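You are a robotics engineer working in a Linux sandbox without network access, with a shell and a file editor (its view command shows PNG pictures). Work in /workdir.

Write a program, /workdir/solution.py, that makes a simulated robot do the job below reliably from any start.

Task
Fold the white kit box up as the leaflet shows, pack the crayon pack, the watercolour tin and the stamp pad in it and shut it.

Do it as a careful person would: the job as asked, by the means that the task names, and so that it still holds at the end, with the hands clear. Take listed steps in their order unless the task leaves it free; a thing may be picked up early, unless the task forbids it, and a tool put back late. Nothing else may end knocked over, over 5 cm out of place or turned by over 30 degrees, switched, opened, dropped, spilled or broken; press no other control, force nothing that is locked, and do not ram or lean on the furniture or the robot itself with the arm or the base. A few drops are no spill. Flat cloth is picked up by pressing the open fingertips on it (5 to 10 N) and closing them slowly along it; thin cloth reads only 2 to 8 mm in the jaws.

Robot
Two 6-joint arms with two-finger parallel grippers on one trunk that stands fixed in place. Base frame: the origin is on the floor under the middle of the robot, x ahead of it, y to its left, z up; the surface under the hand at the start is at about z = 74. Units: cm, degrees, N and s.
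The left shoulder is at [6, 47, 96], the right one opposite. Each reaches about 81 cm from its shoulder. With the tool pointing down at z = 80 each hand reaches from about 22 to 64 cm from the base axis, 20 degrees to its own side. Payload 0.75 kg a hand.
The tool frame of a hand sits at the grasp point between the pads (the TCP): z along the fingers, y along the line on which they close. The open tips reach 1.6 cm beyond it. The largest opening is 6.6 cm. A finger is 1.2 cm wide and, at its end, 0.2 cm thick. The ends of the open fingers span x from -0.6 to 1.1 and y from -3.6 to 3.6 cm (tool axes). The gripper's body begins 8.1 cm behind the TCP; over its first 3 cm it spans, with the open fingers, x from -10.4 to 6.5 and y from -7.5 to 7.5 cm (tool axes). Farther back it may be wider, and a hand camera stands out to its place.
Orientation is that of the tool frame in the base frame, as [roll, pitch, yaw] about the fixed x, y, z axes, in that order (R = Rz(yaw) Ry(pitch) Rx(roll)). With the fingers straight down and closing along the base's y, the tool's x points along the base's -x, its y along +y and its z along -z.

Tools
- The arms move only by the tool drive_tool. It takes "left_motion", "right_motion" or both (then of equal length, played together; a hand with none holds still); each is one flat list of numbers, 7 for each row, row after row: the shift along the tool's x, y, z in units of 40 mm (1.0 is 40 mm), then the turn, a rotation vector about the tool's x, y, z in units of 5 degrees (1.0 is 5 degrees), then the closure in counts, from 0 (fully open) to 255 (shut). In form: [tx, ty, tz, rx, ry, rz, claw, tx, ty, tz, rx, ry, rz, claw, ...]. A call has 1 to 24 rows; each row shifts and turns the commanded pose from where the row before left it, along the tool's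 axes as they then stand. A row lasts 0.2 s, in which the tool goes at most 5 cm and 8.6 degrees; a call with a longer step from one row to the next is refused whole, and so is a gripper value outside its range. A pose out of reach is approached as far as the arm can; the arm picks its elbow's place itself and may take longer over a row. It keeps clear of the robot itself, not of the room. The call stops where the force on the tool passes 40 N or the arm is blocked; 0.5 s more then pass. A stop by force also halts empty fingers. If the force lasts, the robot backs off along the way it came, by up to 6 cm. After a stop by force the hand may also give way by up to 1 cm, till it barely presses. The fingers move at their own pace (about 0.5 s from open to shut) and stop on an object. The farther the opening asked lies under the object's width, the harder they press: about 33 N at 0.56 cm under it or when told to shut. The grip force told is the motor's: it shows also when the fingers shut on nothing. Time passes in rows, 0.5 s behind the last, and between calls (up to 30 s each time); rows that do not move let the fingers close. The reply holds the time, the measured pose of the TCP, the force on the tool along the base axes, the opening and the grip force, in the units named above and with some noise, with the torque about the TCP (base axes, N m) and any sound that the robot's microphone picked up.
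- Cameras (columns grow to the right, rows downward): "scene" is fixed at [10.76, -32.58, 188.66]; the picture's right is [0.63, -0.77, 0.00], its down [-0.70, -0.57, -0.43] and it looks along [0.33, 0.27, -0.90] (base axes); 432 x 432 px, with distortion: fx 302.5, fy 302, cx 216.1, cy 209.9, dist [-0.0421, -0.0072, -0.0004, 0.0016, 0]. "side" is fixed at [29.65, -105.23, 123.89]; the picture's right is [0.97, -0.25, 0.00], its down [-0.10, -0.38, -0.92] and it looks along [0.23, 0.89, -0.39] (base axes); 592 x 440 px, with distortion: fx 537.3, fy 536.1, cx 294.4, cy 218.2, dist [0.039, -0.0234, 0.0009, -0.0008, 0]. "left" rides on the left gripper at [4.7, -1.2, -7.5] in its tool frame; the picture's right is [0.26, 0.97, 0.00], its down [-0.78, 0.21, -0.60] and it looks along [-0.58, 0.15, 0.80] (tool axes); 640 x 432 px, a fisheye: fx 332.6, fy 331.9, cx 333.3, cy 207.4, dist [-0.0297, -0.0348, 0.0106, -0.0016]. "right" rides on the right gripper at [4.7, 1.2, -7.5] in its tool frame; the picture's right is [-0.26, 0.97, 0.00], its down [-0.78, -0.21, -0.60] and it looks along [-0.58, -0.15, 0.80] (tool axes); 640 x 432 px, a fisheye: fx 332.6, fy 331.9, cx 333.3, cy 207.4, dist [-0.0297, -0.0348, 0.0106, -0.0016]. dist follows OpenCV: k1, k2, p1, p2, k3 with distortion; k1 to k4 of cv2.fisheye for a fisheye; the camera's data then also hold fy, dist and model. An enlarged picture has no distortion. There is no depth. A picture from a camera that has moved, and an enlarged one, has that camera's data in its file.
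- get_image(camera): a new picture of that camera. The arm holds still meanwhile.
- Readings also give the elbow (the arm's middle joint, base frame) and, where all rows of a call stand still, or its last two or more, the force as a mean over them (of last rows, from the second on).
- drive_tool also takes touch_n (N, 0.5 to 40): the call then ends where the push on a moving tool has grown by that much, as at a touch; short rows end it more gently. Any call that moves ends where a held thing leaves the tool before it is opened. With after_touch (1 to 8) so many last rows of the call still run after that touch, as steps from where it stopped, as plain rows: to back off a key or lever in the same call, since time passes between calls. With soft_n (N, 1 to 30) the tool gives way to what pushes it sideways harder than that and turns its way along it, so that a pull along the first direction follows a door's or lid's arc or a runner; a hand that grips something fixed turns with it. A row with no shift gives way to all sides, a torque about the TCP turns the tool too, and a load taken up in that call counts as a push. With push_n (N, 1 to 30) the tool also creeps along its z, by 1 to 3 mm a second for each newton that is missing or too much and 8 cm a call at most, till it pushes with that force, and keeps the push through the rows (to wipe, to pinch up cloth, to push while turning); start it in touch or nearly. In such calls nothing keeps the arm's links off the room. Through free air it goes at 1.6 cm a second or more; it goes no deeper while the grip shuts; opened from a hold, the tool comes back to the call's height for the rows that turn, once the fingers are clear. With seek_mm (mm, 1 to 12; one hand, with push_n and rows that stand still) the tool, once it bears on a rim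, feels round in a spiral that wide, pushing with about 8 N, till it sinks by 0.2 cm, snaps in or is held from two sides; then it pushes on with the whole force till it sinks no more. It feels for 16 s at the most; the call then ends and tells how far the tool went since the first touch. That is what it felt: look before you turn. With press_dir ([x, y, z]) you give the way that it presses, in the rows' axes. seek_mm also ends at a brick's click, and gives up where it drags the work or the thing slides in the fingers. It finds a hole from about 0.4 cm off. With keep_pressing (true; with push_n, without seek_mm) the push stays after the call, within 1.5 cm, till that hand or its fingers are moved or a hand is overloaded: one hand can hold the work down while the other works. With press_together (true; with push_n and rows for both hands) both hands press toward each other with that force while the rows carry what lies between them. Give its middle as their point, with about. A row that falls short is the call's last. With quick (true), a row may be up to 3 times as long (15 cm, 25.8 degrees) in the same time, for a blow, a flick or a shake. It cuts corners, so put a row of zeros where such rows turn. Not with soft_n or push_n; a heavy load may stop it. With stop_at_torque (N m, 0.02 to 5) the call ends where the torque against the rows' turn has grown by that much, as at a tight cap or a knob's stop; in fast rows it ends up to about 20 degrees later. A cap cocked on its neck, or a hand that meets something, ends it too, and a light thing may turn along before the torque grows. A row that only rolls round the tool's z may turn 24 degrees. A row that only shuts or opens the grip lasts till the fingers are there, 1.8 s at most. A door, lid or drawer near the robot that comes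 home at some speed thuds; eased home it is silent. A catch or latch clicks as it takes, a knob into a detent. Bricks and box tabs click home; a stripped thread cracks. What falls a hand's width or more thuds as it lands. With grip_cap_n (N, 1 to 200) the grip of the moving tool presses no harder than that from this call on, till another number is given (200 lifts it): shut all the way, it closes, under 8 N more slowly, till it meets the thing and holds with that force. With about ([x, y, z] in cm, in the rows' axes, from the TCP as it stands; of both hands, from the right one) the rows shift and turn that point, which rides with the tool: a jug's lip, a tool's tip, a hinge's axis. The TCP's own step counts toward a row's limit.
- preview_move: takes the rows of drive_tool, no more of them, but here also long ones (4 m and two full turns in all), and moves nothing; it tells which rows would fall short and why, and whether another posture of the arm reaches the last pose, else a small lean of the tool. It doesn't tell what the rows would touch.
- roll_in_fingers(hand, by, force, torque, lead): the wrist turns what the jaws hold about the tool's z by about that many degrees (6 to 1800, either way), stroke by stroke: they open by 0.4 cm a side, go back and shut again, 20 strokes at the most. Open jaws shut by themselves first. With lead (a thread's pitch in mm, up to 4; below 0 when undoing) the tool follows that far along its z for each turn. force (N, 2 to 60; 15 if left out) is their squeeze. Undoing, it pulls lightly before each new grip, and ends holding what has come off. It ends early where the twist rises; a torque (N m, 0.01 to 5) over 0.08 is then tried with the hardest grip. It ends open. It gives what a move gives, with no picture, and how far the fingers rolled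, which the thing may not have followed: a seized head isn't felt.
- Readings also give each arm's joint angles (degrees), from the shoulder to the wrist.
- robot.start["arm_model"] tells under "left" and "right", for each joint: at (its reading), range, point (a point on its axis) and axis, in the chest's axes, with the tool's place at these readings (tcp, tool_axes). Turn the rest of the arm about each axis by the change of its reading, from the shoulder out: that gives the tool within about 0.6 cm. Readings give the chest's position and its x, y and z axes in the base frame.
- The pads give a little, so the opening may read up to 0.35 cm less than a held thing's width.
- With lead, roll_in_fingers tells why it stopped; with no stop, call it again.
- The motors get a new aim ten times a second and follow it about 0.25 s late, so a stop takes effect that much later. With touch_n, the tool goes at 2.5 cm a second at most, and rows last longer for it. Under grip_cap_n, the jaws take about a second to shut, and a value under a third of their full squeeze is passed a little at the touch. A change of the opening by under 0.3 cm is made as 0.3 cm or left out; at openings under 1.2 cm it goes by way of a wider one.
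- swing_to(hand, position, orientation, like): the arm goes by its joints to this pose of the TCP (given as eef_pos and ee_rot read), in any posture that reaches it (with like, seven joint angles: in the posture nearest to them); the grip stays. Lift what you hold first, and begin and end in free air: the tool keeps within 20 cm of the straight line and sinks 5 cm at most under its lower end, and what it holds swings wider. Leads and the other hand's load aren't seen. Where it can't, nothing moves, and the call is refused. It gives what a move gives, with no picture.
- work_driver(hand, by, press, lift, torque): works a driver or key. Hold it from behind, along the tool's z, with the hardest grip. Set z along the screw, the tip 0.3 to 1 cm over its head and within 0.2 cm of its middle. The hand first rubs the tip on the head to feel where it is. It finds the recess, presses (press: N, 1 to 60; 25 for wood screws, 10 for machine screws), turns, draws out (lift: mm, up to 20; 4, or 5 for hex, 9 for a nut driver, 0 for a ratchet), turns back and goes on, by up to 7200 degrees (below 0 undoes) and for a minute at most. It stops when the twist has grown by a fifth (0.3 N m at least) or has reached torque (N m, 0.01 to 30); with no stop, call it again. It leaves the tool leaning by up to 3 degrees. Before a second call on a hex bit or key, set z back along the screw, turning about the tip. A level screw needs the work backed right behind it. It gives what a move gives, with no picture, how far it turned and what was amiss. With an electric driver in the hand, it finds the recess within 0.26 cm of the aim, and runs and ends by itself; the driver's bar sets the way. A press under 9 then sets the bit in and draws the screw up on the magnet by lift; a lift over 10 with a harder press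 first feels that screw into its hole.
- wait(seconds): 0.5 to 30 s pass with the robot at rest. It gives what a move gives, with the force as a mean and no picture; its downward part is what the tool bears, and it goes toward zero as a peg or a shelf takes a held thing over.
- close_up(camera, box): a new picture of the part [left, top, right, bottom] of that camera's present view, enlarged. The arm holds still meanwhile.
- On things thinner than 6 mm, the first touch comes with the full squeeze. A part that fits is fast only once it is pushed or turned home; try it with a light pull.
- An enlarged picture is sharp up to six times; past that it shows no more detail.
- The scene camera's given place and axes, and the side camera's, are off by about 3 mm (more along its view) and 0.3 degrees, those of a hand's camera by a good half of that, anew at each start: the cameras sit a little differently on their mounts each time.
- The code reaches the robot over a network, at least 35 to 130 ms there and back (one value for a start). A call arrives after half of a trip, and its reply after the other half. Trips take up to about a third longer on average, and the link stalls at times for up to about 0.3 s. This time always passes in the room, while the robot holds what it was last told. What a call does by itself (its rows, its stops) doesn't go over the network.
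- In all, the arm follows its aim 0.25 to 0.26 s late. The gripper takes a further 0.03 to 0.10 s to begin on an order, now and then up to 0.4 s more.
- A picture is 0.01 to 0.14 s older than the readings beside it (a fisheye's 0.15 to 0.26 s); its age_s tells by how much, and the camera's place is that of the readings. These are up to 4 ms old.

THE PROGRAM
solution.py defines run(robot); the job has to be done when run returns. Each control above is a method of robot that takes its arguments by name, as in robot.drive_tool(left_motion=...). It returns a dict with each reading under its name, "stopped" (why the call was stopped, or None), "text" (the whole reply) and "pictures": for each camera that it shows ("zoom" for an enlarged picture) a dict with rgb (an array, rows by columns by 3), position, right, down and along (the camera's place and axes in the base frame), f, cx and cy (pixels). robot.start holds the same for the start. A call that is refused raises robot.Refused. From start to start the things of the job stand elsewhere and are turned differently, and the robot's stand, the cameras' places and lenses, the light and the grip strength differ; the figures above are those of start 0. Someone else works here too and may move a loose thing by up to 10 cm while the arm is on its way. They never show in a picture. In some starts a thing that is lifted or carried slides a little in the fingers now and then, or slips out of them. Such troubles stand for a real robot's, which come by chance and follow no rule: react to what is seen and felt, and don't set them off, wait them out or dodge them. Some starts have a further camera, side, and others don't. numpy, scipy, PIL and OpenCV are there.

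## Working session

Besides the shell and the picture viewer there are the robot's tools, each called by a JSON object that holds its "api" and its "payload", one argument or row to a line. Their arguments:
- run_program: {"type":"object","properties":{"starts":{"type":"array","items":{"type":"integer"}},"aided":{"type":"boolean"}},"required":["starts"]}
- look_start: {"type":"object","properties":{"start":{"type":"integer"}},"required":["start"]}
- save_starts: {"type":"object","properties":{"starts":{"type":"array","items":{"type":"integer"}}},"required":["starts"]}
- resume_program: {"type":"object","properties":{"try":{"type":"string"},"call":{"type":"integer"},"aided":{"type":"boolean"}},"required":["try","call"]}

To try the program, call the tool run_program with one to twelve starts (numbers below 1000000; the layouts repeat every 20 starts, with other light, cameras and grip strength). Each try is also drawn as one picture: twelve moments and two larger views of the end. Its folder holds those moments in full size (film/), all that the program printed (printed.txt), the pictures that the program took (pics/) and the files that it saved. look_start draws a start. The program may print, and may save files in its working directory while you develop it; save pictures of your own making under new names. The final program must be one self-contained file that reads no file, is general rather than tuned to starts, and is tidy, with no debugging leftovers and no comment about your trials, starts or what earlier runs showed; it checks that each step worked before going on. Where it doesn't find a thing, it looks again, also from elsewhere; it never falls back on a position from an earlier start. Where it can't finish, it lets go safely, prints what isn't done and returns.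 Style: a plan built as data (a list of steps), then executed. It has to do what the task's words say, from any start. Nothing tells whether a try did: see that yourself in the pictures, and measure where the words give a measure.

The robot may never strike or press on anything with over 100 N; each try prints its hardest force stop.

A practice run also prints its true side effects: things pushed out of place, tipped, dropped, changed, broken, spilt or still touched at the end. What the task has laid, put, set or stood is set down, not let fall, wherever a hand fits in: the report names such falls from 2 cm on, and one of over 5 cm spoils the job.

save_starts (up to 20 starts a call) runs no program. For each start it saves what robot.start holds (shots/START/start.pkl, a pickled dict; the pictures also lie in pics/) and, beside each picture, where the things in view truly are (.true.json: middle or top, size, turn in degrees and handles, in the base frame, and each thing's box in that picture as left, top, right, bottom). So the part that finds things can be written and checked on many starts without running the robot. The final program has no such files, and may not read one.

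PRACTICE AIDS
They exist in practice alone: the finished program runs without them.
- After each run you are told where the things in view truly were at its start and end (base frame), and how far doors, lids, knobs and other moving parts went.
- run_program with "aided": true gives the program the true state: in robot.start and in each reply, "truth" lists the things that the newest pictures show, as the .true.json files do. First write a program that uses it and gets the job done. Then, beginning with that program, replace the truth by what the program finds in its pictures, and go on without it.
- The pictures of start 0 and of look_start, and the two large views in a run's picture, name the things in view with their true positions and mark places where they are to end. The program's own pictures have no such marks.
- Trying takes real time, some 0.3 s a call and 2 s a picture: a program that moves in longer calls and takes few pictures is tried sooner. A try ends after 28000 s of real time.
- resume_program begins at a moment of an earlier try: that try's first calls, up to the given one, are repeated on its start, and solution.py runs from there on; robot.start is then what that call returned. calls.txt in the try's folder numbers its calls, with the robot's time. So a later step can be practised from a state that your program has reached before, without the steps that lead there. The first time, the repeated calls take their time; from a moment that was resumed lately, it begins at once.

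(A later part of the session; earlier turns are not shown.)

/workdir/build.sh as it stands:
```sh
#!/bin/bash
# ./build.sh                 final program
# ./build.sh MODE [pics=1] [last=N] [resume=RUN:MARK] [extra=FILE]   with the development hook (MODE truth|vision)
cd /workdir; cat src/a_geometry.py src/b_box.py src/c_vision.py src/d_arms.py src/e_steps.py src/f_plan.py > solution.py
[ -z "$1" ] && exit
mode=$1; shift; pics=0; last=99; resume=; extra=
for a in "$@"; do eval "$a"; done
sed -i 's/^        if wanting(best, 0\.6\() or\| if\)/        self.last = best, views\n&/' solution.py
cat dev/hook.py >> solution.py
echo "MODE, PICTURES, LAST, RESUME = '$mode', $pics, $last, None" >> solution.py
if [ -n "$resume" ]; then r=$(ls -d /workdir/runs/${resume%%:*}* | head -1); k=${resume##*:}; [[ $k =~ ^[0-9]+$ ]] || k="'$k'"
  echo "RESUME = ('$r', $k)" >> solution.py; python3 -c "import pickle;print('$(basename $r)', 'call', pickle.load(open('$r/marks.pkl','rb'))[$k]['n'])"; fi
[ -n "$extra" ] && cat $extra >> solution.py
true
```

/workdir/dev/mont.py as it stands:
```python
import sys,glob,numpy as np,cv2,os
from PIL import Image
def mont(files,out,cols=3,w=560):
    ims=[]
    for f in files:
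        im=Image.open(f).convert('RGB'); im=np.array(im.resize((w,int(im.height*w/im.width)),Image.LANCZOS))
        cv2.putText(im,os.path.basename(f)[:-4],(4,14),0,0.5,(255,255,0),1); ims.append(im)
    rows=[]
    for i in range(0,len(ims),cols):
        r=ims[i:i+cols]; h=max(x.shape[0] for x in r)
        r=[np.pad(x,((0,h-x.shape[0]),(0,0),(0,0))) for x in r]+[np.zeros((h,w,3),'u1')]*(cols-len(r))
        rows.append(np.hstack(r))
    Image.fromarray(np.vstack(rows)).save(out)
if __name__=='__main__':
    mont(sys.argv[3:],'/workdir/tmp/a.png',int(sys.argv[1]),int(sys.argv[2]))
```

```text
truly, parts that move: white kit box right side turns from 90 (shut) to 0 (open) degrees: 0 at the start, 0 to 135.9 on the way, 89.7 at the end; white kit box right back ear turns from 90 (shut) to 0 (open) degrees: 0 at the start, -2.1 to 157.6 on the way, 90.2 at the end; white kit box right front ear turns from 90 (shut) to 0 (open) degrees: -0 at the start, -2 to 147.2 on the way, 89.6 at the end; white kit box back wall turns from 90 (shut) to 0 (open) degrees: -0 at the start, -1.2 to 90.5 on the way, 87.8 at the end; white kit box front wall turns from 90 (shut) to 0 (open) degrees: -0 at the start, -0.5 to 90.6 on the way, 89.6 at the end; white kit box wall top turns from 90 (shut) to 0 (open) degrees: -0 at the start, -2.2 to 80.8 on the way, 78.8 at the end; white kit box right lid wing turns from 90 (shut) to 0 (open) degrees: 0 at the start, 0 to 172 on the way, 99.8 at the end; white kit box inner wall turns from 90 (shut) to 0 (open) degrees: -0 at the start, -0 to 132.5 on the way, 100.3 at the end
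The box is folded, packed and shut.

start 43: the program ran to its end; ended at 998 s after 777 calls; force stops 0; side effects: none; picture: runs/100_start43/film.png
truly, at the start (base frame, cm): white kit box middle [42.9, -4.2, 74.1], turned -157.0 degrees; crayon pack middle [36.9, 34.0, 75.4], turned -85.0 degrees; white kit box inside top [43.0, -4.3, 74.3], turned -157.0 degrees; watercolour tin middle [46.1, 34.2, 75.4], turned -90.0 degrees; stamp pad middle [55.3, 34.5, 75.5], turned -84.0 degrees; white kit box right front ear middle [27.7, 1.0, 74.1], turned to -0.0 degrees (shut 90.0, open 0.0); white kit box right side middle [31.8, -8.9, 74.1], turned to 0.0 degrees (shut 90.0, open 0.0); white kit box front wall middle [38.7, 5.8, 74.1], turned to -0.0 degrees (shut 90.0, open 0.0); white kit box wall top middle [37.6, 8.5, 74.1], turned to -0.0 degrees (shut 90.0, open 0.0); white kit box inner wall middle [36.4, 11.2, 74.1], turned to -0.0 degrees (shut 90.0, open 0.0); white kit box right back ear middle [36.0, -18.8, 74.1], turned to 0.0 degrees (shut 90.0, open 0.0); goods board middle [46.1, 34.2, 74.3], turned -88.0 degrees; white kit box left front ear middle [49.9, 10.4, 74.1], turned to -0.0 degrees (shut 90.0, open 0.0); white kit box back wall middle [47.1, -14.2, 74.1], turned to -0.0 degrees (shut 90.0, open 0.0); white kit box left side middle [54.1, 0.5, 74.1], turned to 0.0 degrees (shut 90.0, open 0.0); white kit box left back ear middle [58.2, -9.4, 74.1], turned to 0.0 degrees (shut 90.0, open 0.0)
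truly, at the end (base frame, cm): white kit box middle [39.2, 2.5, 74.1], turned -179.0 degrees; crayon pack middle [35.8, 2.7, 75.1], turned -87.0 degrees; white kit box inside top [39.3, 2.3, 74.3], turned -179.0 degrees; watercolour tin middle [42.6, 2.7, 75.1], turned -89.0 degrees; stamp pad middle [38.9, 2.5, 76.9], turned -90.0 degrees; white kit box wall top middle [39.1, 10.3, 79.5], turned to 78.8 degrees (shut 90.0, open 0.0); white kit box right front ear middle [32.6, 10.2, 76.8], turned to 89.6 degrees (shut 90.0, open 0.0); goods board middle [46.1, 34.2, 74.3], turned -88.0 degrees; white kit box front wall middle [39.1, 10.7, 76.8], turned to 89.6 degrees (shut 90.0, open 0.0); white kit box inner wall middle [39.1, 10.0, 77.0], turned to 100.3 degrees (shut 90.0, open 0.0); white kit box lid flap middle [39.1, 9.5, 76.6], turned to 85.2 degrees (shut 90.0, open 0.0); white kit box left front ear middle [45.5, 10.5, 76.8], turned to 89.6 degrees (shut 90.0, open 0.0); white kit box right side middle [29.8, 2.3, 76.8], turned to 89.7 degrees (shut 90.0, open 0.0); white kit box lid middle [39.3, 1.8, 79.1], turned to 94.6 degrees (shut 90.0, open 0.0); white kit box right lid wing middle [30.7, 1.8, 77.1], turned to 101.0 degrees (shut 90.0, open 0.0); white kit box left lid wing middle [47.8, 2.2, 77.1], turned to 101.3 degrees (shut 90.0, open 0.0)
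truly, parts that move: white kit box right front ear turns from 90 (shut) to 0 (open) degrees: -0 at the start, -1.6 to 146.5 on the way, 89.6 at the end; white kit box right side turns from 90 (shut) to 0 (open) degrees: 0 at the start, 0 to 135.6 on the way, 89.7 at the end; white kit box front wall turns from 90 (shut) to 0 (open) degrees: -0 at the start, -2.1 to 90.7 on the way, 89.6 at the end; white kit box wall top turns from 90 (shut) to 0 (open) degrees: -0 at the start, -2.4 to 80.7 on the way, 78.8 at the end; white kit box inner wall turns from 90 (shut) to 0 (open) degrees: -0 at the start, -0 to 128.5 on the way, 100.3 at the end; white kit box right back ear turns from 90 (shut) to 0 (open) degrees: 0 at the start, -1.9 to 157 on the way, 90 at the end; white kit box left front ear turns from 90 (shut) to 0 (open) degrees: -0 at the start, -2.5 to 147.1 on the way, 89.6 at the end; white kit box back wall turns from 90 (shut) to 0 (open) degrees: -0 at the start, -1.7 to 90.5 on the way, 87.9 at the end
The box is folded, packed and shut.

start 44: the program ran to its end; ended at 1029 s after 796 calls; force stops 0; side effects: none; picture: runs/100_start44/film.png
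truly, at the start (base frame, cm): white kit box middle [39.1, -1.5, 74.1], turned -159.0 degrees; crayon pack middle [36.7, 34.2, 75.4], turned -100.0 degrees; white kit box inside top [39.1, -1.6, 74.3], turned -159.0 degrees; watercolour tin middle [45.7, 32.1, 75.4], turned -105.0 degrees; stamp pad middle [54.6, 29.9, 75.5], turned -99.0 degrees; white kit box right side middle [27.8, -5.8, 74.1], turned to 0.0 degrees (shut 90.0, open 0.0); white kit box right front ear middle [24.0, 4.3, 74.1], turned to -0.0 degrees (shut 90.0, open 0.0); white kit box front wall middle [35.2, 8.6, 74.1], turned to -0.0 degrees (shut 90.0, open 0.0); white kit box wall top middle [34.2, 11.4, 74.1], turned to -0.0 degrees (shut 90.0, open 0.0); white kit box inner wall middle [33.1, 14.2, 74.1], turned to -0.0 degrees (shut 90.0, open 0.0); white kit box right back ear middle [31.6, -15.8, 74.1], turned to 0.0 degrees (shut 90.0, open 0.0); white kit box back wall middle [42.9, -11.6, 74.1], turned to -0.0 degrees (shut 90.0, open 0.0); white kit box left side middle [50.3, 2.8, 74.1], turned to 0.0 degrees (shut 90.0, open 0.0); white kit box left front ear middle [46.5, 12.9, 74.1], turned to -0.0 degrees (shut 90.0, open 0.0); goods board middle [45.7, 32.1, 74.3], turned -103.0 degrees; white kit box left back ear middle [54.2, -7.2, 74.1], turned to 0.0 degrees (shut 90.0, open 0.0)
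truly, at the end (base frame, cm): white kit box middle [38.6, 3.5, 74.1], turned -177.0 degrees; crayon pack middle [34.8, 3.6, 75.1], turned -85.0 degrees; white kit box inside top [38.6, 3.3, 74.3], turned -177.0 degrees; watercolour tin middle [41.7, 3.5, 75.1], turned -86.0 degrees; stamp pad middle [38.6, 3.5, 76.9], turned -85.0 degrees; white kit box wall top middle [38.1, 11.3, 79.5], turned to 80.0 degrees (shut 90.0, open 0.0); white kit box right front ear middle [31.6, 10.9, 76.8], turned to 89.6 degrees (shut 90.0, open 0.0); goods board middle [45.7, 32.0, 74.3], turned -103.0 degrees; white kit box front wall middle [38.1, 11.6, 76.8], turned to 89.6 degrees (shut 90.0, open 0.0); white kit box inner wall middle [38.1, 10.9, 77.0], turned to 99.1 degrees (shut 90.0, open 0.0); white kit box lid flap middle [38.2, 10.5, 76.7], turned to 85.7 degrees (shut 90.0, open 0.0); white kit box left front ear middle [44.6, 11.6, 76.8], turned to 89.6 degrees (shut 90.0, open 0.0); white kit box lid middle [38.6, 2.8, 79.2], turned to 94.2 degrees (shut 90.0, open 0.0); white kit box right side middle [29.2, 2.9, 76.8], turned to 89.8 degrees (shut 90.0, open 0.0); white kit box right lid wing middle [30.0, 2.5, 77.1], turned to 100.0 degrees (shut 90.0, open 0.0); white kit box left lid wing middle [47.2, 3.5, 77.1], turned to 100.3 degrees (shut 90.0, open 0.0)
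truly, parts that move: white kit box right side turns from 90 (shut) to 0 (open) degrees: 0 at the start, 0 to 136.4 on the way, 89.8 at the end; white kit box right front ear turns from 90 (shut) to 0 (open) degrees: -0 at the start, -2.6 to 147.2 on the way, 89.6 at the end; white kit box front wall turns from 90 (shut) to 0 (open) degrees: -0 at the start, -1 to 91.3 on the way, 89.6 at the end; white kit box wall top turns from 90 (shut) to 0 (open) degrees: -0 at the start, -2.5 to 81.2 on the way, 80 at the end; white kit box inner wall turns from 90 (shut) to 0 (open) degrees: -0 at the start, -0 to 126.5 on the way, 99.1 at the end; white kit box right back ear turns from 90 (shut) to 0 (open) degrees: 0 at the start, -2.7 to 158.2 on the way, 92.4 at the end; white kit box back wall turns from 90 (shut) to 0 (open) degrees: -0 at the start, -1.4 to 90.7 on the way, 88 at the end; white kit box left side turns from 90 (shut) to 0 (open) degrees: 0 at the start, 0 to 136.9 on the way, 89.8 at the end
The box is folded, packed and shut.

start 45: the program ran to its end; ended at 973 s after 737 calls; force stops 0; side effects: none; picture: runs/100_start45/film.png
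truly, at the start (base frame, cm): white kit box middle [38.8, -3.5, 74.1], turned 158.0 degrees; crayon pack middle [39.0, 30.7, 75.4], turned -83.0 degrees; white kit box inside top [38.7, -3.7, 74.3], turned 158.0 degrees; watercolour tin middle [48.2, 31.4, 75.4], turned -88.0 degrees; stamp pad middle [57.3, 32.0, 75.5], turned -82.0 degrees; goods board middle [48.2, 31.4, 74.3], turned -86.0 degrees; white kit box right side middle [27.6, 1.0, 74.1], turned to -0.0 degrees (shut 90.0, open 0.0); white kit box right back ear middle [23.6, -9.0, 74.1], turned to 0.0 degrees (shut 90.0, open 0.0); white kit box back wall middle [34.7, -13.6, 74.1], turned to -0.0 degrees (shut 90.0, open 0.0); white kit box right front ear middle [31.6, 10.9, 74.1], turned to -0.0 degrees (shut 90.0, open 0.0); white kit box front wall middle [42.8, 6.5, 74.1], turned to -0.0 degrees (shut 90.0, open 0.0); white kit box right lid wing middle [20.5, -19.3, 74.1], turned to 0.0 degrees (shut 90.0, open 0.0); white kit box inner wall middle [45.0, 12.0, 74.1], turned to -0.0 degrees (shut 90.0, open 0.0); white kit box wall top middle [43.9, 9.3, 74.1], turned to -0.0 degrees (shut 90.0, open 0.0); white kit box lid middle [30.8, -23.1, 74.1], turned to -0.0 degrees (shut 90.0, open 0.0); white kit box left side middle [49.9, -8.1, 74.1], turned to -0.0 degrees (shut 90.0, open 0.0)
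truly, at the end (base frame, cm): white kit box middle [38.7, 2.4, 74.1], turned -177.0 degrees; crayon pack middle [34.9, 2.4, 75.1], turned -87.0 degrees; white kit box inside top [38.7, 2.2, 74.3], turned -177.0 degrees; watercolour tin middle [41.8, 2.6, 75.1], turned -88.0 degrees; stamp pad middle [38.5, 2.4, 76.9], turned -86.0 degrees; white kit box wall top middle [38.4, 10.2, 79.5], turned to 78.8 degrees (shut 90.0, open 0.0); white kit box right front ear middle [31.9, 9.9, 76.8], turned to 89.6 degrees (shut 90.0, open 0.0); white kit box front wall middle [38.3, 10.6, 76.8], turned to 89.6 degrees (shut 90.0, open 0.0); white kit box inner wall middle [38.4, 9.9, 77.0], turned to 100.3 degrees (shut 90.0, open 0.0); goods board middle [48.2, 31.4, 74.3], turned -86.0 degrees; white kit box lid flap middle [38.4, 9.4, 76.6], turned to 85.2 degrees (shut 90.0, open 0.0); white kit box left front ear middle [44.8, 10.5, 76.8], turned to 89.6 degrees (shut 90.0, open 0.0); white kit box lid middle [38.7, 1.7, 79.1], turned to 94.6 degrees (shut 90.0, open 0.0); white kit box right side middle [29.3, 2.0, 76.8], turned to 90.2 degrees (shut 90.0, open 0.0); white kit box right lid wing middle [30.2, 1.6, 77.1], turned to 101.7 degrees (shut 90.0, open 0.0); white kit box left lid wing middle [47.3, 2.3, 77.1], turned to 101.4 degrees (shut 90.0, open 0.0)
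truly, parts that move: white kit box right side turns from 90 (shut) to 0 (open) degrees: -0 at the start, -0 to 135.8 on the way, 90.2 at the end; white kit box right back ear turns from 90 (shut) to 0 (open) degrees: 0 at the start, -1.9 to 157 on the way, 89.5 at the end; white kit box back wall turns from 90 (shut) to 0 (open) degrees: -0 at the start, -1.6 to 90.5 on the way, 87.8 at the end; white kit box right front ear turns from 90 (shut) to 0 (open) degrees: -0 at the start, -2 to 148.1 on the way, 89.6 at the end; white kit box front wall turns from 90 (shut) to 0 (open) degrees: -0 at the start, -1.5 to 90.6 on the way, 89.6 at the end; white kit box right lid wing turns from 90 (shut) to 0 (open) degrees: 0 at the start, 0 to 172 on the way, 101.7 at the end; white kit box inner wall turns from 90 (shut) to 0 (open) degrees: -0 at the start, -0 to 129.9 on the way, 100.3 at the end; white kit box wall top turns from 90 (shut) to 0 (open) degrees: -0 at the start, -2 to 80.6 on the way, 78.8 at the end
The box is folded, packed and shut.

start 46: the program ran to its end; ended at 1038 s after 803 calls; force stops 0; side effects: none; picture: runs/100_start46/film.png
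truly, at the start (base frame, cm): white kit box middle [40.8, -1.6, 74.1], turned 168.0 degrees; crayon pack middle [32.2, 35.3, 75.4], turned -93.0 degrees; white kit box inside top [40.7, -1.7, 74.3], turned 168.0 degrees; watercolour tin middle [41.4, 34.2, 75.4], turned -98.0 degrees; stamp pad middle [50.5, 33.2, 75.5], turned -92.0 degrees; white kit box right side middle [29.0, 1.0, 74.1], turned to 0.0 degrees (shut 90.0, open 0.0); white kit box right front ear middle [31.3, 11.5, 74.1], turned to -0.0 degrees (shut 90.0, open 0.0); white kit box front wall middle [43.1, 9.0, 74.1], turned to -0.0 degrees (shut 90.0, open 0.0); white kit box right back ear middle [26.7, -9.5, 74.1], turned to 0.0 degrees (shut 90.0, open 0.0); white kit box back wall middle [38.4, -12.1, 74.1], turned to -0.0 degrees (shut 90.0, open 0.0); white kit box wall top middle [43.7, 11.9, 74.1], turned to -0.0 degrees (shut 90.0, open 0.0); white kit box inner wall middle [44.3, 14.8, 74.1], turned to -0.0 degrees (shut 90.0, open 0.0); white kit box left side middle [52.5, -4.2, 74.1], turned to 0.0 degrees (shut 90.0, open 0.0); white kit box left front ear middle [54.8, 6.4, 74.1], turned to -0.0 degrees (shut 90.0, open 0.0); white kit box left back ear middle [50.2, -14.7, 74.1], turned to 0.0 degrees (shut 90.0, open 0.0); goods board middle [41.4, 34.2, 74.3], turned -96.0 degrees
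truly, at the end (base frame, cm): white kit box middle [38.8, 2.4, 74.1], turned -178.0 degrees; crayon pack middle [35.0, 2.5, 75.1], turned -88.0 degrees; white kit box inside top [38.8, 2.2, 74.3], turned -178.0 degrees; watercolour tin middle [42.5, 2.8, 75.1], turned -89.0 degrees; stamp pad middle [38.6, 2.5, 76.9], turned -87.0 degrees; goods board middle [41.4, 34.2, 74.3], turned -96.0 degrees; white kit box wall top middle [38.5, 10.3, 79.5], turned to 79.1 degrees (shut 90.0, open 0.0); white kit box right front ear middle [32.0, 10.0, 76.8], turned to 89.6 degrees (shut 90.0, open 0.0); white kit box front wall middle [38.5, 10.6, 76.8], turned to 89.6 degrees (shut 90.0, open 0.0); white kit box inner wall middle [38.5, 9.9, 77.0], turned to 100.0 degrees (shut 90.0, open 0.0); white kit box lid flap middle [38.5, 9.4, 76.7], turned to 85.9 degrees (shut 90.0, open 0.0); white kit box left front ear middle [45.0, 10.5, 76.8], turned to 89.6 degrees (shut 90.0, open 0.0); white kit box lid middle [38.8, 1.7, 79.2], turned to 94.0 degrees (shut 90.0, open 0.0); white kit box right side middle [29.4, 2.1, 76.8], turned to 89.7 degrees (shut 90.0, open 0.0); white kit box right lid wing middle [30.2, 1.7, 77.2], turned to 99.8 degrees (shut 90.0, open 0.0); white kit box left lid wing middle [47.4, 2.3, 77.2], turned to 100.3 degrees (shut 90.0, open 0.0)
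truly, parts that move: white kit box right side turns from 90 (shut) to 0 (open) degrees: 0 at the start, 0 to 136.4 on the way, 89.7 at the end; white kit box right front ear turns from 90 (shut) to 0 (open) degrees: -0 at the start, -2.5 to 145.9 on the way, 89.6 at the end; white kit box front wall turns from 90 (shut) to 0 (open) degrees: -0 at the start, -1.9 to 91.2 on the way, 89.6 at the end; white kit box right back ear turns from 90 (shut) to 0 (open) degrees: 0 at the start, -2.6 to 157.9 on the way, 91.6 at the end; white kit box back wall turns from 90 (shut) to 0 (open) degrees: -0 at the start, -1.2 to 90.6 on the way, 87.9 at the end; white kit box wall top turns from 90 (shut) to 0 (open) degrees: -0 at the start, -2.3 to 81 on the way, 79.1 at the end; white kit box inner wall turns from 90 (shut) to 0 (open) degrees: -0 at the start, -0 to 127.7 on the way, 100 at the end; white kit box left side turns from 90 (shut) to 0 (open) degrees: 0 at the start, 0 to 136.4 on the way, 89.6 at the end
pack the watercolour tin: the watercolour tin has moved
The box is folded, packed and shut.

start 47: the program ran to its end; ended at 1051 s after 761 calls; force stops 0; side effects: none; picture: runs/100_start47/film.png
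truly, at the start (base frame, cm): white kit box middle [43.8, -3.2, 74.1], turned 164.0 degrees; crayon pack middle [42.0, 30.7, 75.4], turned -87.0 degrees; white kit box inside top [43.7, -3.4, 74.3], turned 164.0 degrees; watercolour tin middle [51.2, 30.8, 75.4], turned -92.0 degrees; stamp pad middle [60.4, 30.8, 75.5], turned -86.0 degrees; white kit box right back ear middle [29.2, -10.2, 74.1], turned to 0.0 degrees (shut 90.0, open 0.0); white kit box right side middle [32.2, 0.1, 74.1], turned to 0.0 degrees (shut 90.0, open 0.0); white kit box back wall middle [40.8, -13.6, 74.1], turned to -0.0 degrees (shut 90.0, open 0.0); white kit box right lid wing middle [27.3, -20.8, 74.1], turned to 0.0 degrees (shut 90.0, open 0.0); goods board middle [51.2, 30.8, 74.3], turned -90.0 degrees; white kit box right front ear middle [35.1, 10.5, 74.1], turned to -0.0 degrees (shut 90.0, open 0.0); white kit box lid middle [37.9, -23.5, 74.1], turned to -0.0 degrees (shut 90.0, open 0.0); white kit box inner wall middle [48.4, 12.9, 74.1], turned to -0.0 degrees (shut 90.0, open 0.0); white kit box front wall middle [46.7, 7.2, 74.1], turned to -0.0 degrees (shut 90.0, open 0.0); white kit box wall top middle [47.6, 10.1, 74.1], turned to -0.0 degrees (shut 90.0, open 0.0); white kit box left back ear middle [52.4, -16.9, 74.1], turned to 0.0 degrees (shut 90.0, open 0.0)
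truly, at the end (base frame, cm): white kit box middle [39.0, 2.7, 74.1], turned -178.0 degrees; crayon pack middle [35.7, 2.7, 75.1], turned -86.0 degrees; white kit box inside top [39.1, 2.5, 74.3], turned -178.0 degrees; watercolour tin middle [42.6, 2.9, 75.1], turned -88.0 degrees; stamp pad middle [38.8, 2.7, 76.9], turned -88.0 degrees; white kit box wall top middle [38.8, 10.5, 79.5], turned to 79.5 degrees (shut 90.0, open 0.0); white kit box right front ear middle [32.3, 10.3, 76.8], turned to 89.6 degrees (shut 90.0, open 0.0); white kit box front wall middle [38.7, 10.8, 76.8], turned to 89.6 degrees (shut 90.0, open 0.0); white kit box inner wall middle [38.8, 10.1, 77.0], turned to 99.6 degrees (shut 90.0, open 0.0); white kit box lid flap middle [38.8, 9.7, 76.6], turned to 85.2 degrees (shut 90.0, open 0.0); goods board middle [51.2, 30.7, 74.3], turned -90.0 degrees; white kit box left front ear middle [45.2, 10.7, 76.8], turned to 89.6 degrees (shut 90.0, open 0.0); white kit box lid middle [39.1, 2.0, 79.1], turned to 94.6 degrees (shut 90.0, open 0.0); white kit box right side middle [29.6, 2.3, 76.8], turned to 89.8 degrees (shut 90.0, open 0.0); white kit box right lid wing middle [30.5, 1.9, 77.1], turned to 101.2 degrees (shut 90.0, open 0.0); white kit box left lid wing middle [47.6, 2.5, 77.1], turned to 101.3 degrees (shut 90.0, open 0.0)
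truly, parts that move: white kit box right back ear turns from 90 (shut) to 0 (open) degrees: 0 at the start, -2.2 to 156.2 on the way, 89.5 at the end; white kit box right side turns from 90 (shut) to 0 (open) degrees: 0 at the start, 0 to 136.1 on the way, 89.8 at the end; white kit box back wall turns from 90 (shut) to 0 (open) degrees: -0 at the start, -1.4 to 89.8 on the way, 87.8 at the end; white kit box right lid wing turns from 90 (shut) to 0 (open) degrees: 0 at the start, 0 to 172 on the way, 101.2 at the end; white kit box right front ear turns from 90 (shut) to 0 (open) degrees: -0 at the start, -2.2 to 147 on the way, 89.6 at the end; white kit box lid turns from 90 (shut) to 0 (open) degrees: -0 at the start, -3 to 94.6 on the way, 94.6 at the end; white kit box inner wall turns from 90 (shut) to 0 (open) degrees: -0 at the start, -0 to 128.1 on the way, 99.6 at the end; white kit box front wall turns from 90 (shut) to 0 (open) degrees: -0 at the start, -0.7 to 90.6 on the way, 89.6 at the end
The box is folded, packed and shut.

start 48: the program ran to its end; ended at 1209 s after 881 calls; force stops 0; side effects: none; picture: runs/100_start48/film.png
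truly, at the start (base frame, cm): white kit box middle [39.3, -1.2, 74.1], turned -168.0 degrees; crayon pack middle [38.9, 32.7, 75.4], turned -89.0 degrees; white kit box inside top [39.3, -1.4, 74.3], turned -168.0 degrees; watercolour tin middle [48.1, 32.4, 75.4], turned -94.0 degrees; stamp pad middle [57.3, 32.1, 75.5], turned -88.0 degrees; white kit box right side middle [27.5, -3.7, 74.1], turned to 0.0 degrees (shut 90.0, open 0.0); white kit box right front ear middle [25.3, 6.9, 74.1], turned to -0.0 degrees (shut 90.0, open 0.0); white kit box front wall middle [37.1, 9.4, 74.1], turned to -0.0 degrees (shut 90.0, open 0.0); white kit box wall top middle [36.5, 12.3, 74.1], turned to -0.0 degrees (shut 90.0, open 0.0); white kit box right back ear middle [29.7, -14.2, 74.1], turned to 0.0 degrees (shut 90.0, open 0.0); goods board middle [48.1, 32.4, 74.3], turned -92.0 degrees; white kit box inner wall middle [35.8, 15.2, 74.1], turned to -0.0 degrees (shut 90.0, open 0.0); white kit box back wall middle [41.5, -11.8, 74.1], turned to -0.0 degrees (shut 90.0, open 0.0); white kit box left side middle [51.1, 1.3, 74.1], turned to 0.0 degrees (shut 90.0, open 0.0); white kit box left front ear middle [48.9, 11.8, 74.1], turned to -0.0 degrees (shut 90.0, open 0.0); white kit box right lid wing middle [32.9, -24.5, 74.1], turned to 0.0 degrees (shut 90.0, open 0.0)
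truly, at the end (base frame, cm): white kit box middle [39.5, 0.7, 74.1], turned -179.0 degrees; crayon pack middle [36.0, 1.2, 75.1], turned -89.0 degrees; white kit box inside top [39.5, 0.6, 74.3], turned -179.0 degrees; watercolour tin middle [42.8, 1.8, 75.1], turned -89.0 degrees; stamp pad middle [39.5, 1.3, 76.9], turned -88.0 degrees; white kit box wall top middle [39.3, 8.6, 79.5], turned to 80.1 degrees (shut 90.0, open 0.0); white kit box right front ear middle [32.8, 8.4, 76.8], turned to 89.6 degrees (shut 90.0, open 0.0); goods board middle [48.1, 32.4, 74.3], turned -92.0 degrees; white kit box lid flap middle [39.8, -10.2, 94.4], turned to 64.1 degrees (shut 90.0, open 0.0); white kit box front wall middle [39.3, 8.9, 76.8], turned to 89.6 degrees (shut 90.0, open 0.0); white kit box inner wall middle [39.3, 8.2, 77.0], turned to 99.0 degrees (shut 90.0, open 0.0); white kit box right lid wing middle [31.2, -9.8, 86.1], turned to 101.0 degrees (shut 90.0, open 0.0); white kit box lid middle [39.8, -11.6, 85.7], turned to 39.1 degrees (shut 90.0, open 0.0); white kit box left front ear middle [45.8, 8.7, 76.8], turned to 89.6 degrees (shut 90.0, open 0.0); white kit box right side middle [30.1, 0.5, 76.8], turned to 89.6 degrees (shut 90.0, open 0.0); white kit box left lid wing middle [48.3, -9.4, 86.1], turned to 101.4 degrees (shut 90.0, open 0.0)
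truly, parts that move: white kit box right side turns from 90 (shut) to 0 (open) degrees: 0 at the start, 0 to 136 on the way, 89.6 at the end; white kit box right front ear turns from 90 (shut) to 0 (open) degrees: -0 at the start, -2.1 to 145.6 on the way, 89.6 at the end; white kit box front wall turns from 90 (shut) to 0 (open) degrees: -0 at the start, -1.3 to 90.7 on the way, 89.6 at the end; white kit box wall top turns from 90 (shut) to 0 (open) degrees: -0 at the start, -2.7 to 81.8 on the way, 80.1 at the end; white kit box right back ear turns from 90 (shut) to 0 (open) degrees: 0 at the start, -2.1 to 157.4 on the way, 89.1 at the end; white kit box inner wall turns from 90 (shut) to 0 (open) degrees: -0 at the start, -0 to 133.9 on the way, 99 at the end; white kit box back wall turns from 90 (shut) to 0 (open) degrees: -0 at the start, -1.4 to 87.4 on the way, 56.6 at the end; white kit box left side turns from 90 (shut) to 0 (open) degrees: 0 at the start, 0 to 137.4 on the way, 90.3 at the end
shut the lid: the lid jams
shut the lid: the lid jams
shut the lid: the lid jams
shut the lid: the lid jams
Not done: shut the lid

start 49: the program ran to its end; ended at 1064 s after 816 calls; force stops 0; side effects: none; picture: runs/100_start49/film.png
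truly, at the start (base frame, cm): white kit box middle [44.3, -3.9, 74.1], turned 152.0 degrees; crayon pack middle [41.2, 30.6, 75.4], turned -85.0 degrees; white kit box inside top [44.2, -4.0, 74.3], turned 152.0 degrees; watercolour tin middle [50.4, 31.0, 75.4], turned -90.0 degrees; stamp pad middle [59.6, 31.4, 75.5], turned -84.0 degrees; white kit box right back ear middle [28.6, -7.6, 74.1], turned to 0.0 degrees (shut 90.0, open 0.0); white kit box right side middle [33.7, 1.9, 74.1], turned to 0.0 degrees (shut 90.0, open 0.0); white kit box back wall middle [39.1, -13.4, 74.1], turned to -0.0 degrees (shut 90.0, open 0.0); white kit box right lid wing middle [24.4, -17.5, 74.1], turned to 0.0 degrees (shut 90.0, open 0.0); white kit box lid middle [34.2, -22.5, 74.1], turned to 0.0 degrees (shut 90.0, open 0.0); white kit box right front ear middle [38.8, 11.3, 74.1], turned to -0.0 degrees (shut 90.0, open 0.0); white kit box front wall middle [49.4, 5.7, 74.1], turned to -0.0 degrees (shut 90.0, open 0.0); white kit box left back ear middle [49.7, -19.1, 74.1], turned to 0.0 degrees (shut 90.0, open 0.0); white kit box left side middle [54.9, -9.6, 74.1], turned to 0.0 degrees (shut 90.0, open 0.0); white kit box wall top middle [50.8, 8.3, 74.1], turned to -0.0 degrees (shut 90.0, open 0.0); goods board middle [50.4, 31.0, 74.3], turned -88.0 degrees
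truly, at the end (base frame, cm): white kit box middle [38.9, 1.9, 74.1], turned -178.0 degrees; crayon pack middle [35.3, 2.0, 75.1], turned -87.0 degrees; white kit box inside top [38.9, 1.7, 74.3], turned -178.0 degrees; watercolour tin middle [42.8, 2.2, 75.1], turned -89.0 degrees; stamp pad middle [39.0, 2.0, 76.9], turned -88.0 degrees; white kit box wall top middle [38.7, 9.8, 79.5], turned to 78.9 degrees (shut 90.0, open 0.0); white kit box right front ear middle [32.2, 9.6, 76.8], turned to 89.6 degrees (shut 90.0, open 0.0); white kit box front wall middle [38.7, 10.1, 76.8], turned to 89.6 degrees (shut 90.0, open 0.0); white kit box inner wall middle [38.7, 9.4, 77.0], turned to 100.1 degrees (shut 90.0, open 0.0); white kit box lid flap middle [38.7, 8.9, 76.6], turned to 85.4 degrees (shut 90.0, open 0.0); goods board middle [50.6, 31.0, 74.3], turned -88.0 degrees; white kit box left front ear middle [45.2, 9.9, 76.8], turned to 89.6 degrees (shut 90.0, open 0.0); white kit box lid middle [38.9, 1.2, 79.1], turned to 94.4 degrees (shut 90.0, open 0.0); white kit box right side middle [29.5, 1.6, 76.8], turned to 89.6 degrees (shut 90.0, open 0.0); white kit box right lid wing middle [30.3, 1.2, 77.1], turned to 100.3 degrees (shut 90.0, open 0.0); white kit box left lid wing middle [47.5, 1.7, 77.1], turned to 100.0 degrees (shut 90.0, open 0.0)
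truly, parts that move: white kit box right back ear turns from 90 (shut) to 0 (open) degrees: 0 at the start, -3.6 to 157.4 on the way, 89.5 at the end; white kit box right side turns from 90 (shut) to 0 (open) degrees: 0 at the start, 0 to 137 on the way, 89.6 at the end; white kit box back wall turns from 90 (shut) to 0 (open) degrees: -0 at the start, -1.3 to 89.4 on the way, 87.8 at the end; white kit box right lid wing turns from 90 (shut) to 0 (open) degrees: 0 at the start, 0 to 172 on the way, 100.3 at the end; white kit box lid turns from 90 (shut) to 0 (open) degrees: 0 at the start, -3 to 94.4 on the way, 94.4 at the end; white kit box right front ear turns from 90 (shut) to 0 (open) degrees: -0 at the start, -3.5 to 146.8 on the way, 89.6 at the end; white kit box front wall turns from 90 (shut) to 0 (open) degrees: -0 at the start, -1.2 to 90.5 on the way, 89.6 at the end; white kit box left back ear turns from 90 (shut) to 0 (open) degrees: 0 at the start, -1.7 to 157.1 on the way, 89.9 at the end
pack the watercolour tin: the watercolour tin has moved
The box is folded, packed and shut.
```

View /workdir/runs/100_start48/film.png

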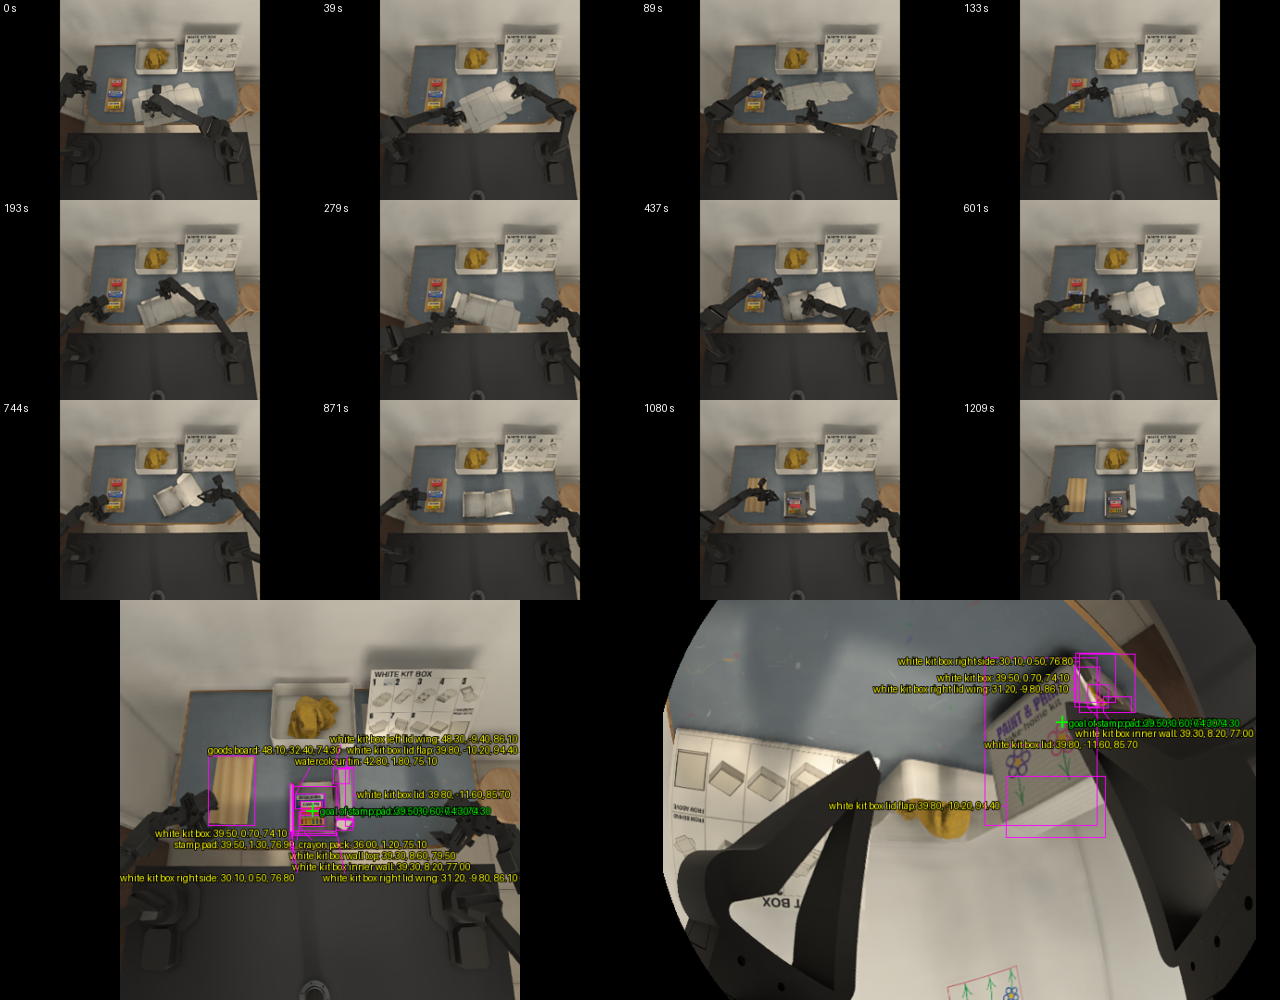

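```bash
cd /workdir; cp solution.py tmp/solution_100.py; cp -r src tmp/src_100; wc -l runs/100_start48/calls.txt; awk 'NR>=690 && NR<=770' runs/100_start48/calls.txt | cut -c1-150; ls runs/100_start48/pics | tail -5; ls runs/100_start48/pics | wc -l
```

```text
881 runs/100_start48/calls.txt
690 951.7 s drive_tool
691 951.8 s close_up
692 951.9 s close_up
693 952.1 s get_image
694 952.3 s close_up
695 952.5 s close_up
696 952.6 s get_image
697 952.8 s get_image
698 956.4 s drive_tool
699 956.5 s close_up
700 956.7 s close_up
701 957.0 s get_image
702 957.9 s drive_tool
703 959.1 s drive_tool
704 960.2 s drive_tool
705 961.6 s drive_tool
706 965.3 s drive_tool
707 965.4 s close_up
708 965.6 s close_up
709 965.8 s get_image
710 966.7 s drive_tool
711 972.2 s drive_tool
712 975.6 s drive_tool
713 979.3 s wait
714 983.9 s drive_tool
715 984.1 s close_up
716 984.2 s close_up
717 986.1 s drive_tool
718 986.2 s close_up
719 986.3 s close_up
720 986.5 s get_image
721 987.5 s drive_tool
722 991.8 s drive_tool
723 991.9 s close_up
724 992.1 s close_up
725 992.2 s get_image
726 993.8 s drive_tool
727 996.0 s drive_tool
728 999.2 s drive_tool
729 999.4 s close_up
730 999.5 s close_up
731 999.7 s get_image
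732 1000.9 s drive_tool
733 1002.0 s drive_tool
734 1003.4 s drive_tool
735 1006.2 s drive_tool
736 1008.0 s drive_tool
737 1009.7 s drive_tool
738 1010.5 s drive_tool
739 1011.8 s drive_tool
740 1012.6 s drive_tool
741 1013.9 s drive_tool
742 1018.6 s drive_tool
743 1019.5 s swing_to
744 1022.9 s drive_tool
745 1023.8 s swing_to
746 1024.7 s swing_to
747 1025.5 s swing_to
748 1025.7 s close_up
749 1025.8 s close_up
750 1026.0 s get_image
751 1026.2 s get_image
752 1036.5 s drive_tool
753 1036.6 s close_up
754 1036.8 s close_up
755 1036.9 s get_image
756 1040.0 s drive_tool
757 1041.2 s drive_tool
758 1042.2 s drive_tool
759 1043.7 s drive_tool
760 1047.6 s drive_tool
761 1047.7 s close_up
762 1047.8 s close_up
763 1048.0 s get_image
764 1049.0 s drive_tool
765 1053.2 s drive_tool
766 1053.3 s close_up
767 1053.5 s close_up
768 1053.6 s get_image
769 1055.0 s drive_tool
770 1057.1 s drive_tool
938_zoom.png
939_left.json
939_left.png
940_right.json
940_right.png
738
```

```bash
cd /workdir; ls runs/100_start48/pics | grep png | awk -F_ '$1>=755 && $1<=830' | tr '\n' ' '; cat dev/raw.py | head -20
```

```text
755_left.png 761_zoom.png 762_zoom.png 763_right.png 770_zoom.png 771_zoom.png 773_zoom.png 774_zoom.png 775_right.png 778_zoom.png 779_zoom.png 780_left.png 784_zoom.png 785_zoom.png 786_left.png 804_zoom.png 805_zoom.png 806_left.png 807_right.png 809_zoom.png 810_zoom.png 811_left.png 817_zoom.png 818_zoom.png 819_right.png 822_zoom.png 823_zoom.png 824_left.png 828_zoom.png 829_zoom.png 830_left.png """raw pictures of log entries: python3 dev/raw.py RUN:N[:cams] ..."""
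import sys,glob,pickle,os
fs=[]
for a in sys.argv[1:]:
    r,n,*c=a.split(':'); d=glob.glob(f'/workdir/runs/{r}*')[0]; L=pickle.load(open(d+'/log.pkl','rb'))
    e=min(L,key=lambda e:abs(e['n']-int(n)))
    fs+=[d+'/'+p['rgb'] for cam,p,_ in e['shots'] if not c or cam in c[0]]
os.system(f'python3 /workdir/dev/mont.py {4 if len(fs)>6 else 3 if len(fs)>4 else 2} {480 if len(fs)>6 else 600 if len(fs)>4 else 800} '+' '.join(fs))
```

```bash
cd /workdir; p=runs/100_start48/pics; python3 dev/mont.py 3 560 $p/784_zoom.png $p/785_zoom.png $p/786_left.png $p/804_zoom.png $p/805_zoom.png $p/806_left.png; cat dev/mont.py
```

```text
import sys,glob,numpy as np,cv2,os
from PIL import Image
def mont(files,out,cols=3,w=560):
    ims=[]
    for f in files:
        im=Image.open(f).convert('RGB'); im=np.array(im.resize((w,int(im.height*w/im.width)),Image.LANCZOS))
        cv2.putText(im,os.path.basename(f)[:-4],(4,14),0,0.5,(255,255,0),1); ims.append(im)
    rows=[]
    for i in range(0,len(ims),cols):
        r=ims[i:i+cols]; h=max(x.shape[0] for x in r)
        r=[np.pad(x,((0,h-x.shape[0]),(0,0),(0,0))) for x in r]+[np.zeros((h,w,3),'u1')]*(cols-len(r))
        rows.append(np.hstack(r))
    Image.fromarray(np.vstack(rows)).save(out)
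if __name__=='__main__':
    mont(sys.argv[3:],'/workdir/tmp/a.png',int(sys.argv[1]),int(sys.argv[2]))
```

View /workdir/tmp/a.png

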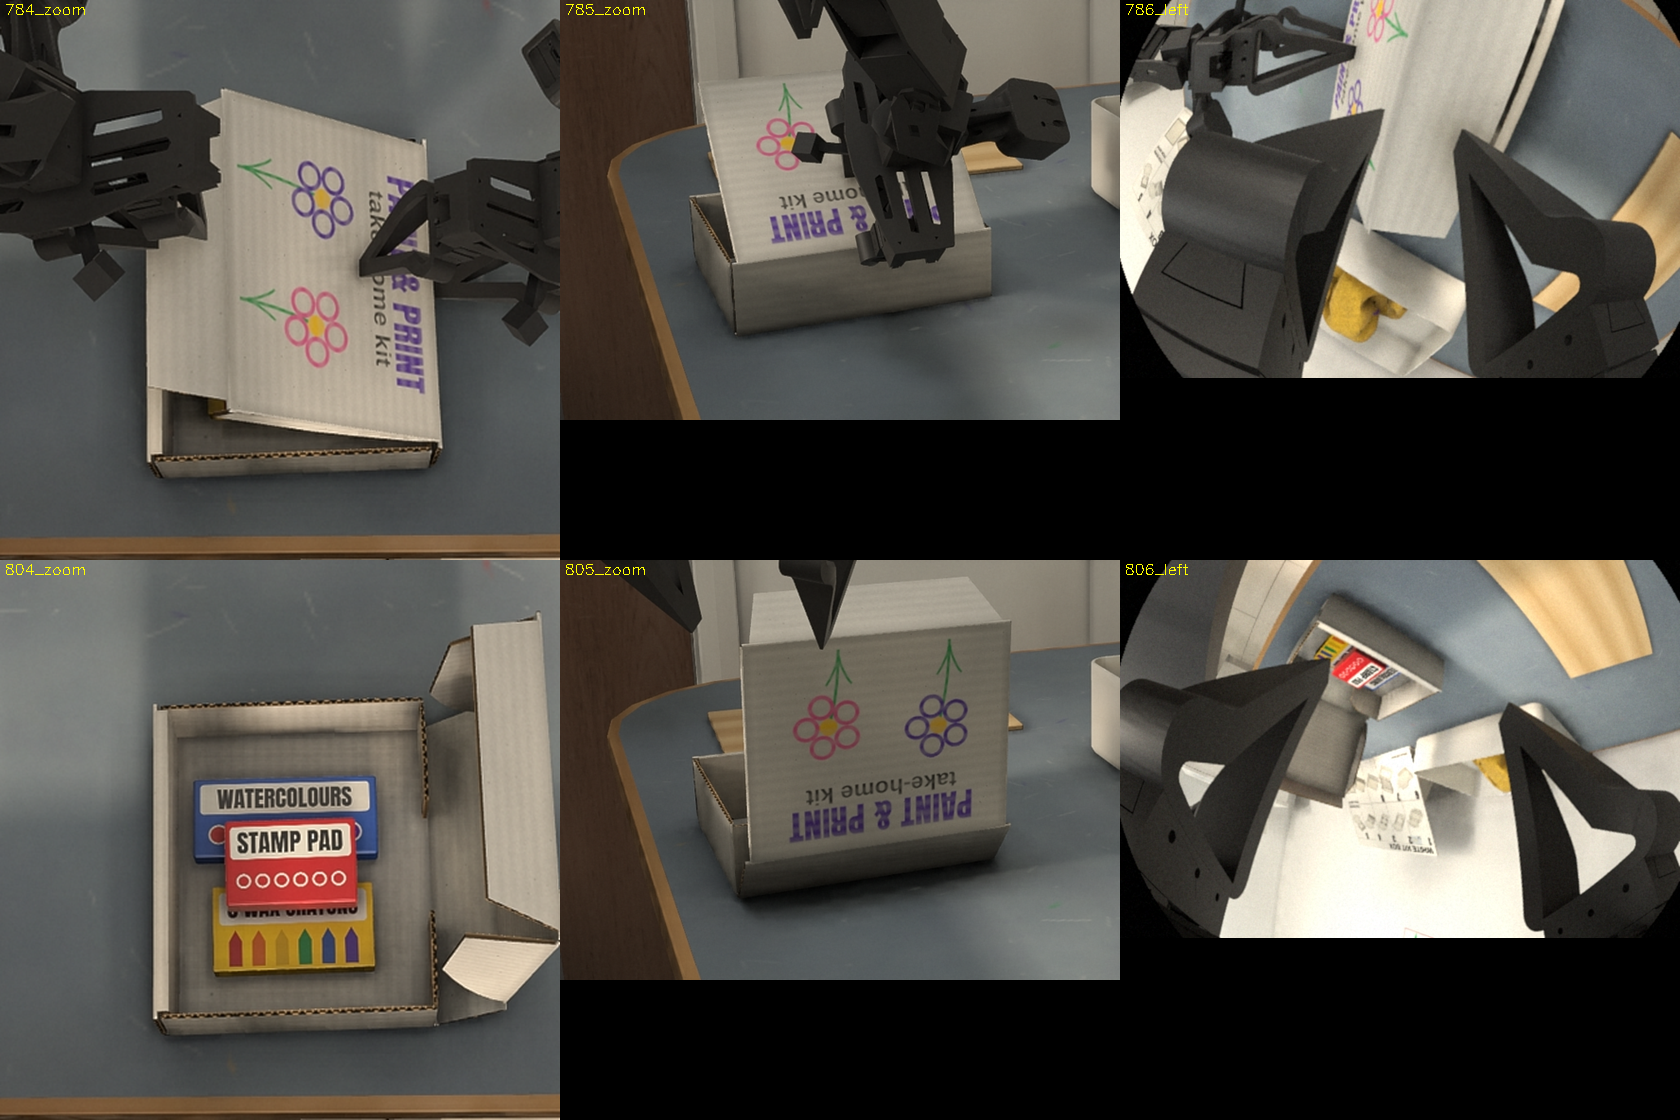

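```bash
cd /workdir; ./build.sh vision pics=1; cat dev/T.py | head -30; cat dev/peek.py
```

```text
"""compact table: python3 dev/T.py RUN_START STEP 'front,top,...' [every]"""
import sys,pickle,glob,importlib.util,numpy as np
spec=importlib.util.spec_from_file_location('sol','/workdir/solution.py'); S=importlib.util.module_from_spec(spec); spec.loader.exec_module(S)
np.set_printoptions(suppress=True,linewidth=200,precision=1)
LONG={v:k for k,v in S.SHORT.items()}
def load(name):
    r,s=name.split('_'); return pickle.load(open(glob.glob(f'/workdir/runs/{r}_start{s}')[0]+'/log.pkl','rb'))
def B(p): return p and S.Box(*p)
def tool(e,h): return S.Pose(*S.forward(h,e['joints'][h]+e['error'][h])[:2],e['readings'][h+'_width'])
if __name__=='__main__':
    names=sys.argv[3].split(','); lo,hi=(map(int,sys.argv[4].split('-')) if len(sys.argv)>4 else (0,9999))
    for name in sys.argv[1].split(','):
        print('##',name,' '.join(names)); last=None
        for e in load(name):
            if e['step']!=int(sys.argv[2]) or e['caller']=='find' or not lo<=e['n']<=hi: continue
            t,f=B(e['true']) or B(e['found']),B(e['found'])
            s=' '.join(f"{t.angles[LONG[k]]:.0f}"+(f"({f.angles[LONG[k]]:.0f})" if abs(f.angles[LONG[k]]-t.angles[LONG[k]])>7 else '') for k in names)
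            hs=''
            for h in S.HANDS:
                p=tool(e,h)
                if S.hand_gap(h,p,t.points())<1.5: hs+=f" {h[0].upper()}{' '.join(f'{x:.1f}' for x in t.local(p.tip))}"+(f" w{p.opening:.1f}" if p.opening>0.05 else '')
            tilt=np.degrees(np.arcsin(t.axes[2,:2]))
            line=f"{e['caller'][:4]} {s} |{hs}"+(f" up{np.round(tilt).astype(int)}" if abs(tilt).max()>2 else '')
            if line!=last: print(e['n'],line)
            last=line

# ---- truth after every wait (and jaws) in chosen functions
PEEK_IN = ('straddle_wall', 'press_home', 'rock_inner_wall')
PEEK_NAMES = ('front', 'top', 'inner', 'near', 'far', 'near front ear', 'far front ear')
def peek(arms, tag):
    spy = arms.robot; job = JOB[0]
    if type(spy.robot).__name__ == 'Fake': return
    keep = arms.readings; spy.fresh = []
    if 15 <= STATE['step'] <= 17:
        g = PLAN[STATE['step']].settings['goods']; before = np.array(spy.truth[g.name]['centre'])
        if tag == 'jaws': spy.get_image(camera='left'); spy.shots = []
        return print(f'  ~{spy.n} {tag} moved', np.round(spy.truth[g.name]['centre'] - before, 1), 'e', np.round(arms.reached(LEFT).tip - arms.pose(LEFT).tip, 1), f'z {arms.reached(LEFT).tip[2]:.1f} w{arms.width(LEFT)}', np.round(arms.readings['left_force']), flush=True)
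    [job.eyes.view(c, job.box.points(), None) for c in job.eyes.fixed]
    t = from_truth(spy.truth, spy.fresh, job.box) or job.box; spy.shots = []
    tilt = np.degrees(np.arcsin(t.axes[2, :2]))
    if STATE['step'] == 18:
        return print(f'  ~{spy.n} {tag}', ' '.join(f'{SHORT[k]}={t.angles[k]:.0f}' for k in ('back', 'lid', 'flap', *WINGS, *BACK_EARS)), 'L', np.round(t.local(arms.reached(LEFT).tip), 1), 'e', np.round(arms.reached(LEFT).tip - arms.pose(LEFT).tip, 1), np.round(arms.readings['left_force']), flush=True)
    if STATE['step'] > 7:
        return print(f'  ~{spy.n} {tag}', ' '.join(f'{SHORT[k]}={t.angles[k]:.0f}' for k in ('back', 'lid', 'flap', *WINGS)), f'th {t.heading:.0f}', 'R in lid', np.round(t.local(arms.reached(RIGHT).tip, 'lid'), 1), np.round(arms.readings['right_force']), flush=True)
    print(f'  ~{spy.n} {tag}', ' '.join(f'{t.angles[k]:.0f}' for k in PEEK_NAMES), f'd{np.round(t.axes.T @ (t.middle - job.box.middle), 1)[:2]}', f'up{np.round(tilt)}' if abs(tilt).max() > 2 else '',
          *(f"{h[0].upper()} {' '.join(f'{x:.1f}' for x in t.local(arms.reached(h).tip))} w{arms.width(h):.1f} F{arms.readings[h + '_force'][2]:.0f}" for h in HANDS if hand_gap(h, arms.reached(h), t.points()) < 1.5), flush=True)
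JOB = [None]
_init = Job.__init__
def init(job, robot): _init(job, robot); JOB[0] = job
Job.__init__ = init
def peeking(name):
    old = getattr(Arms, name)
    def new(arms, *a, **k):
        old(arms, *a, **k); caller = sys._getframe(1).f_code.co_name
        if (caller, name) in PEEKS and a[:1] != (3,): peek(arms, name)
    setattr(Arms, name, new)
PEEKS = {('flatten_wings', 'wait'), ('straddle_wall', 'jaws'), ('pack', 'jaws'), ('shut_lid', 'go')}
for name in ('go', 'wait', 'jaws'): peeking(name)
```

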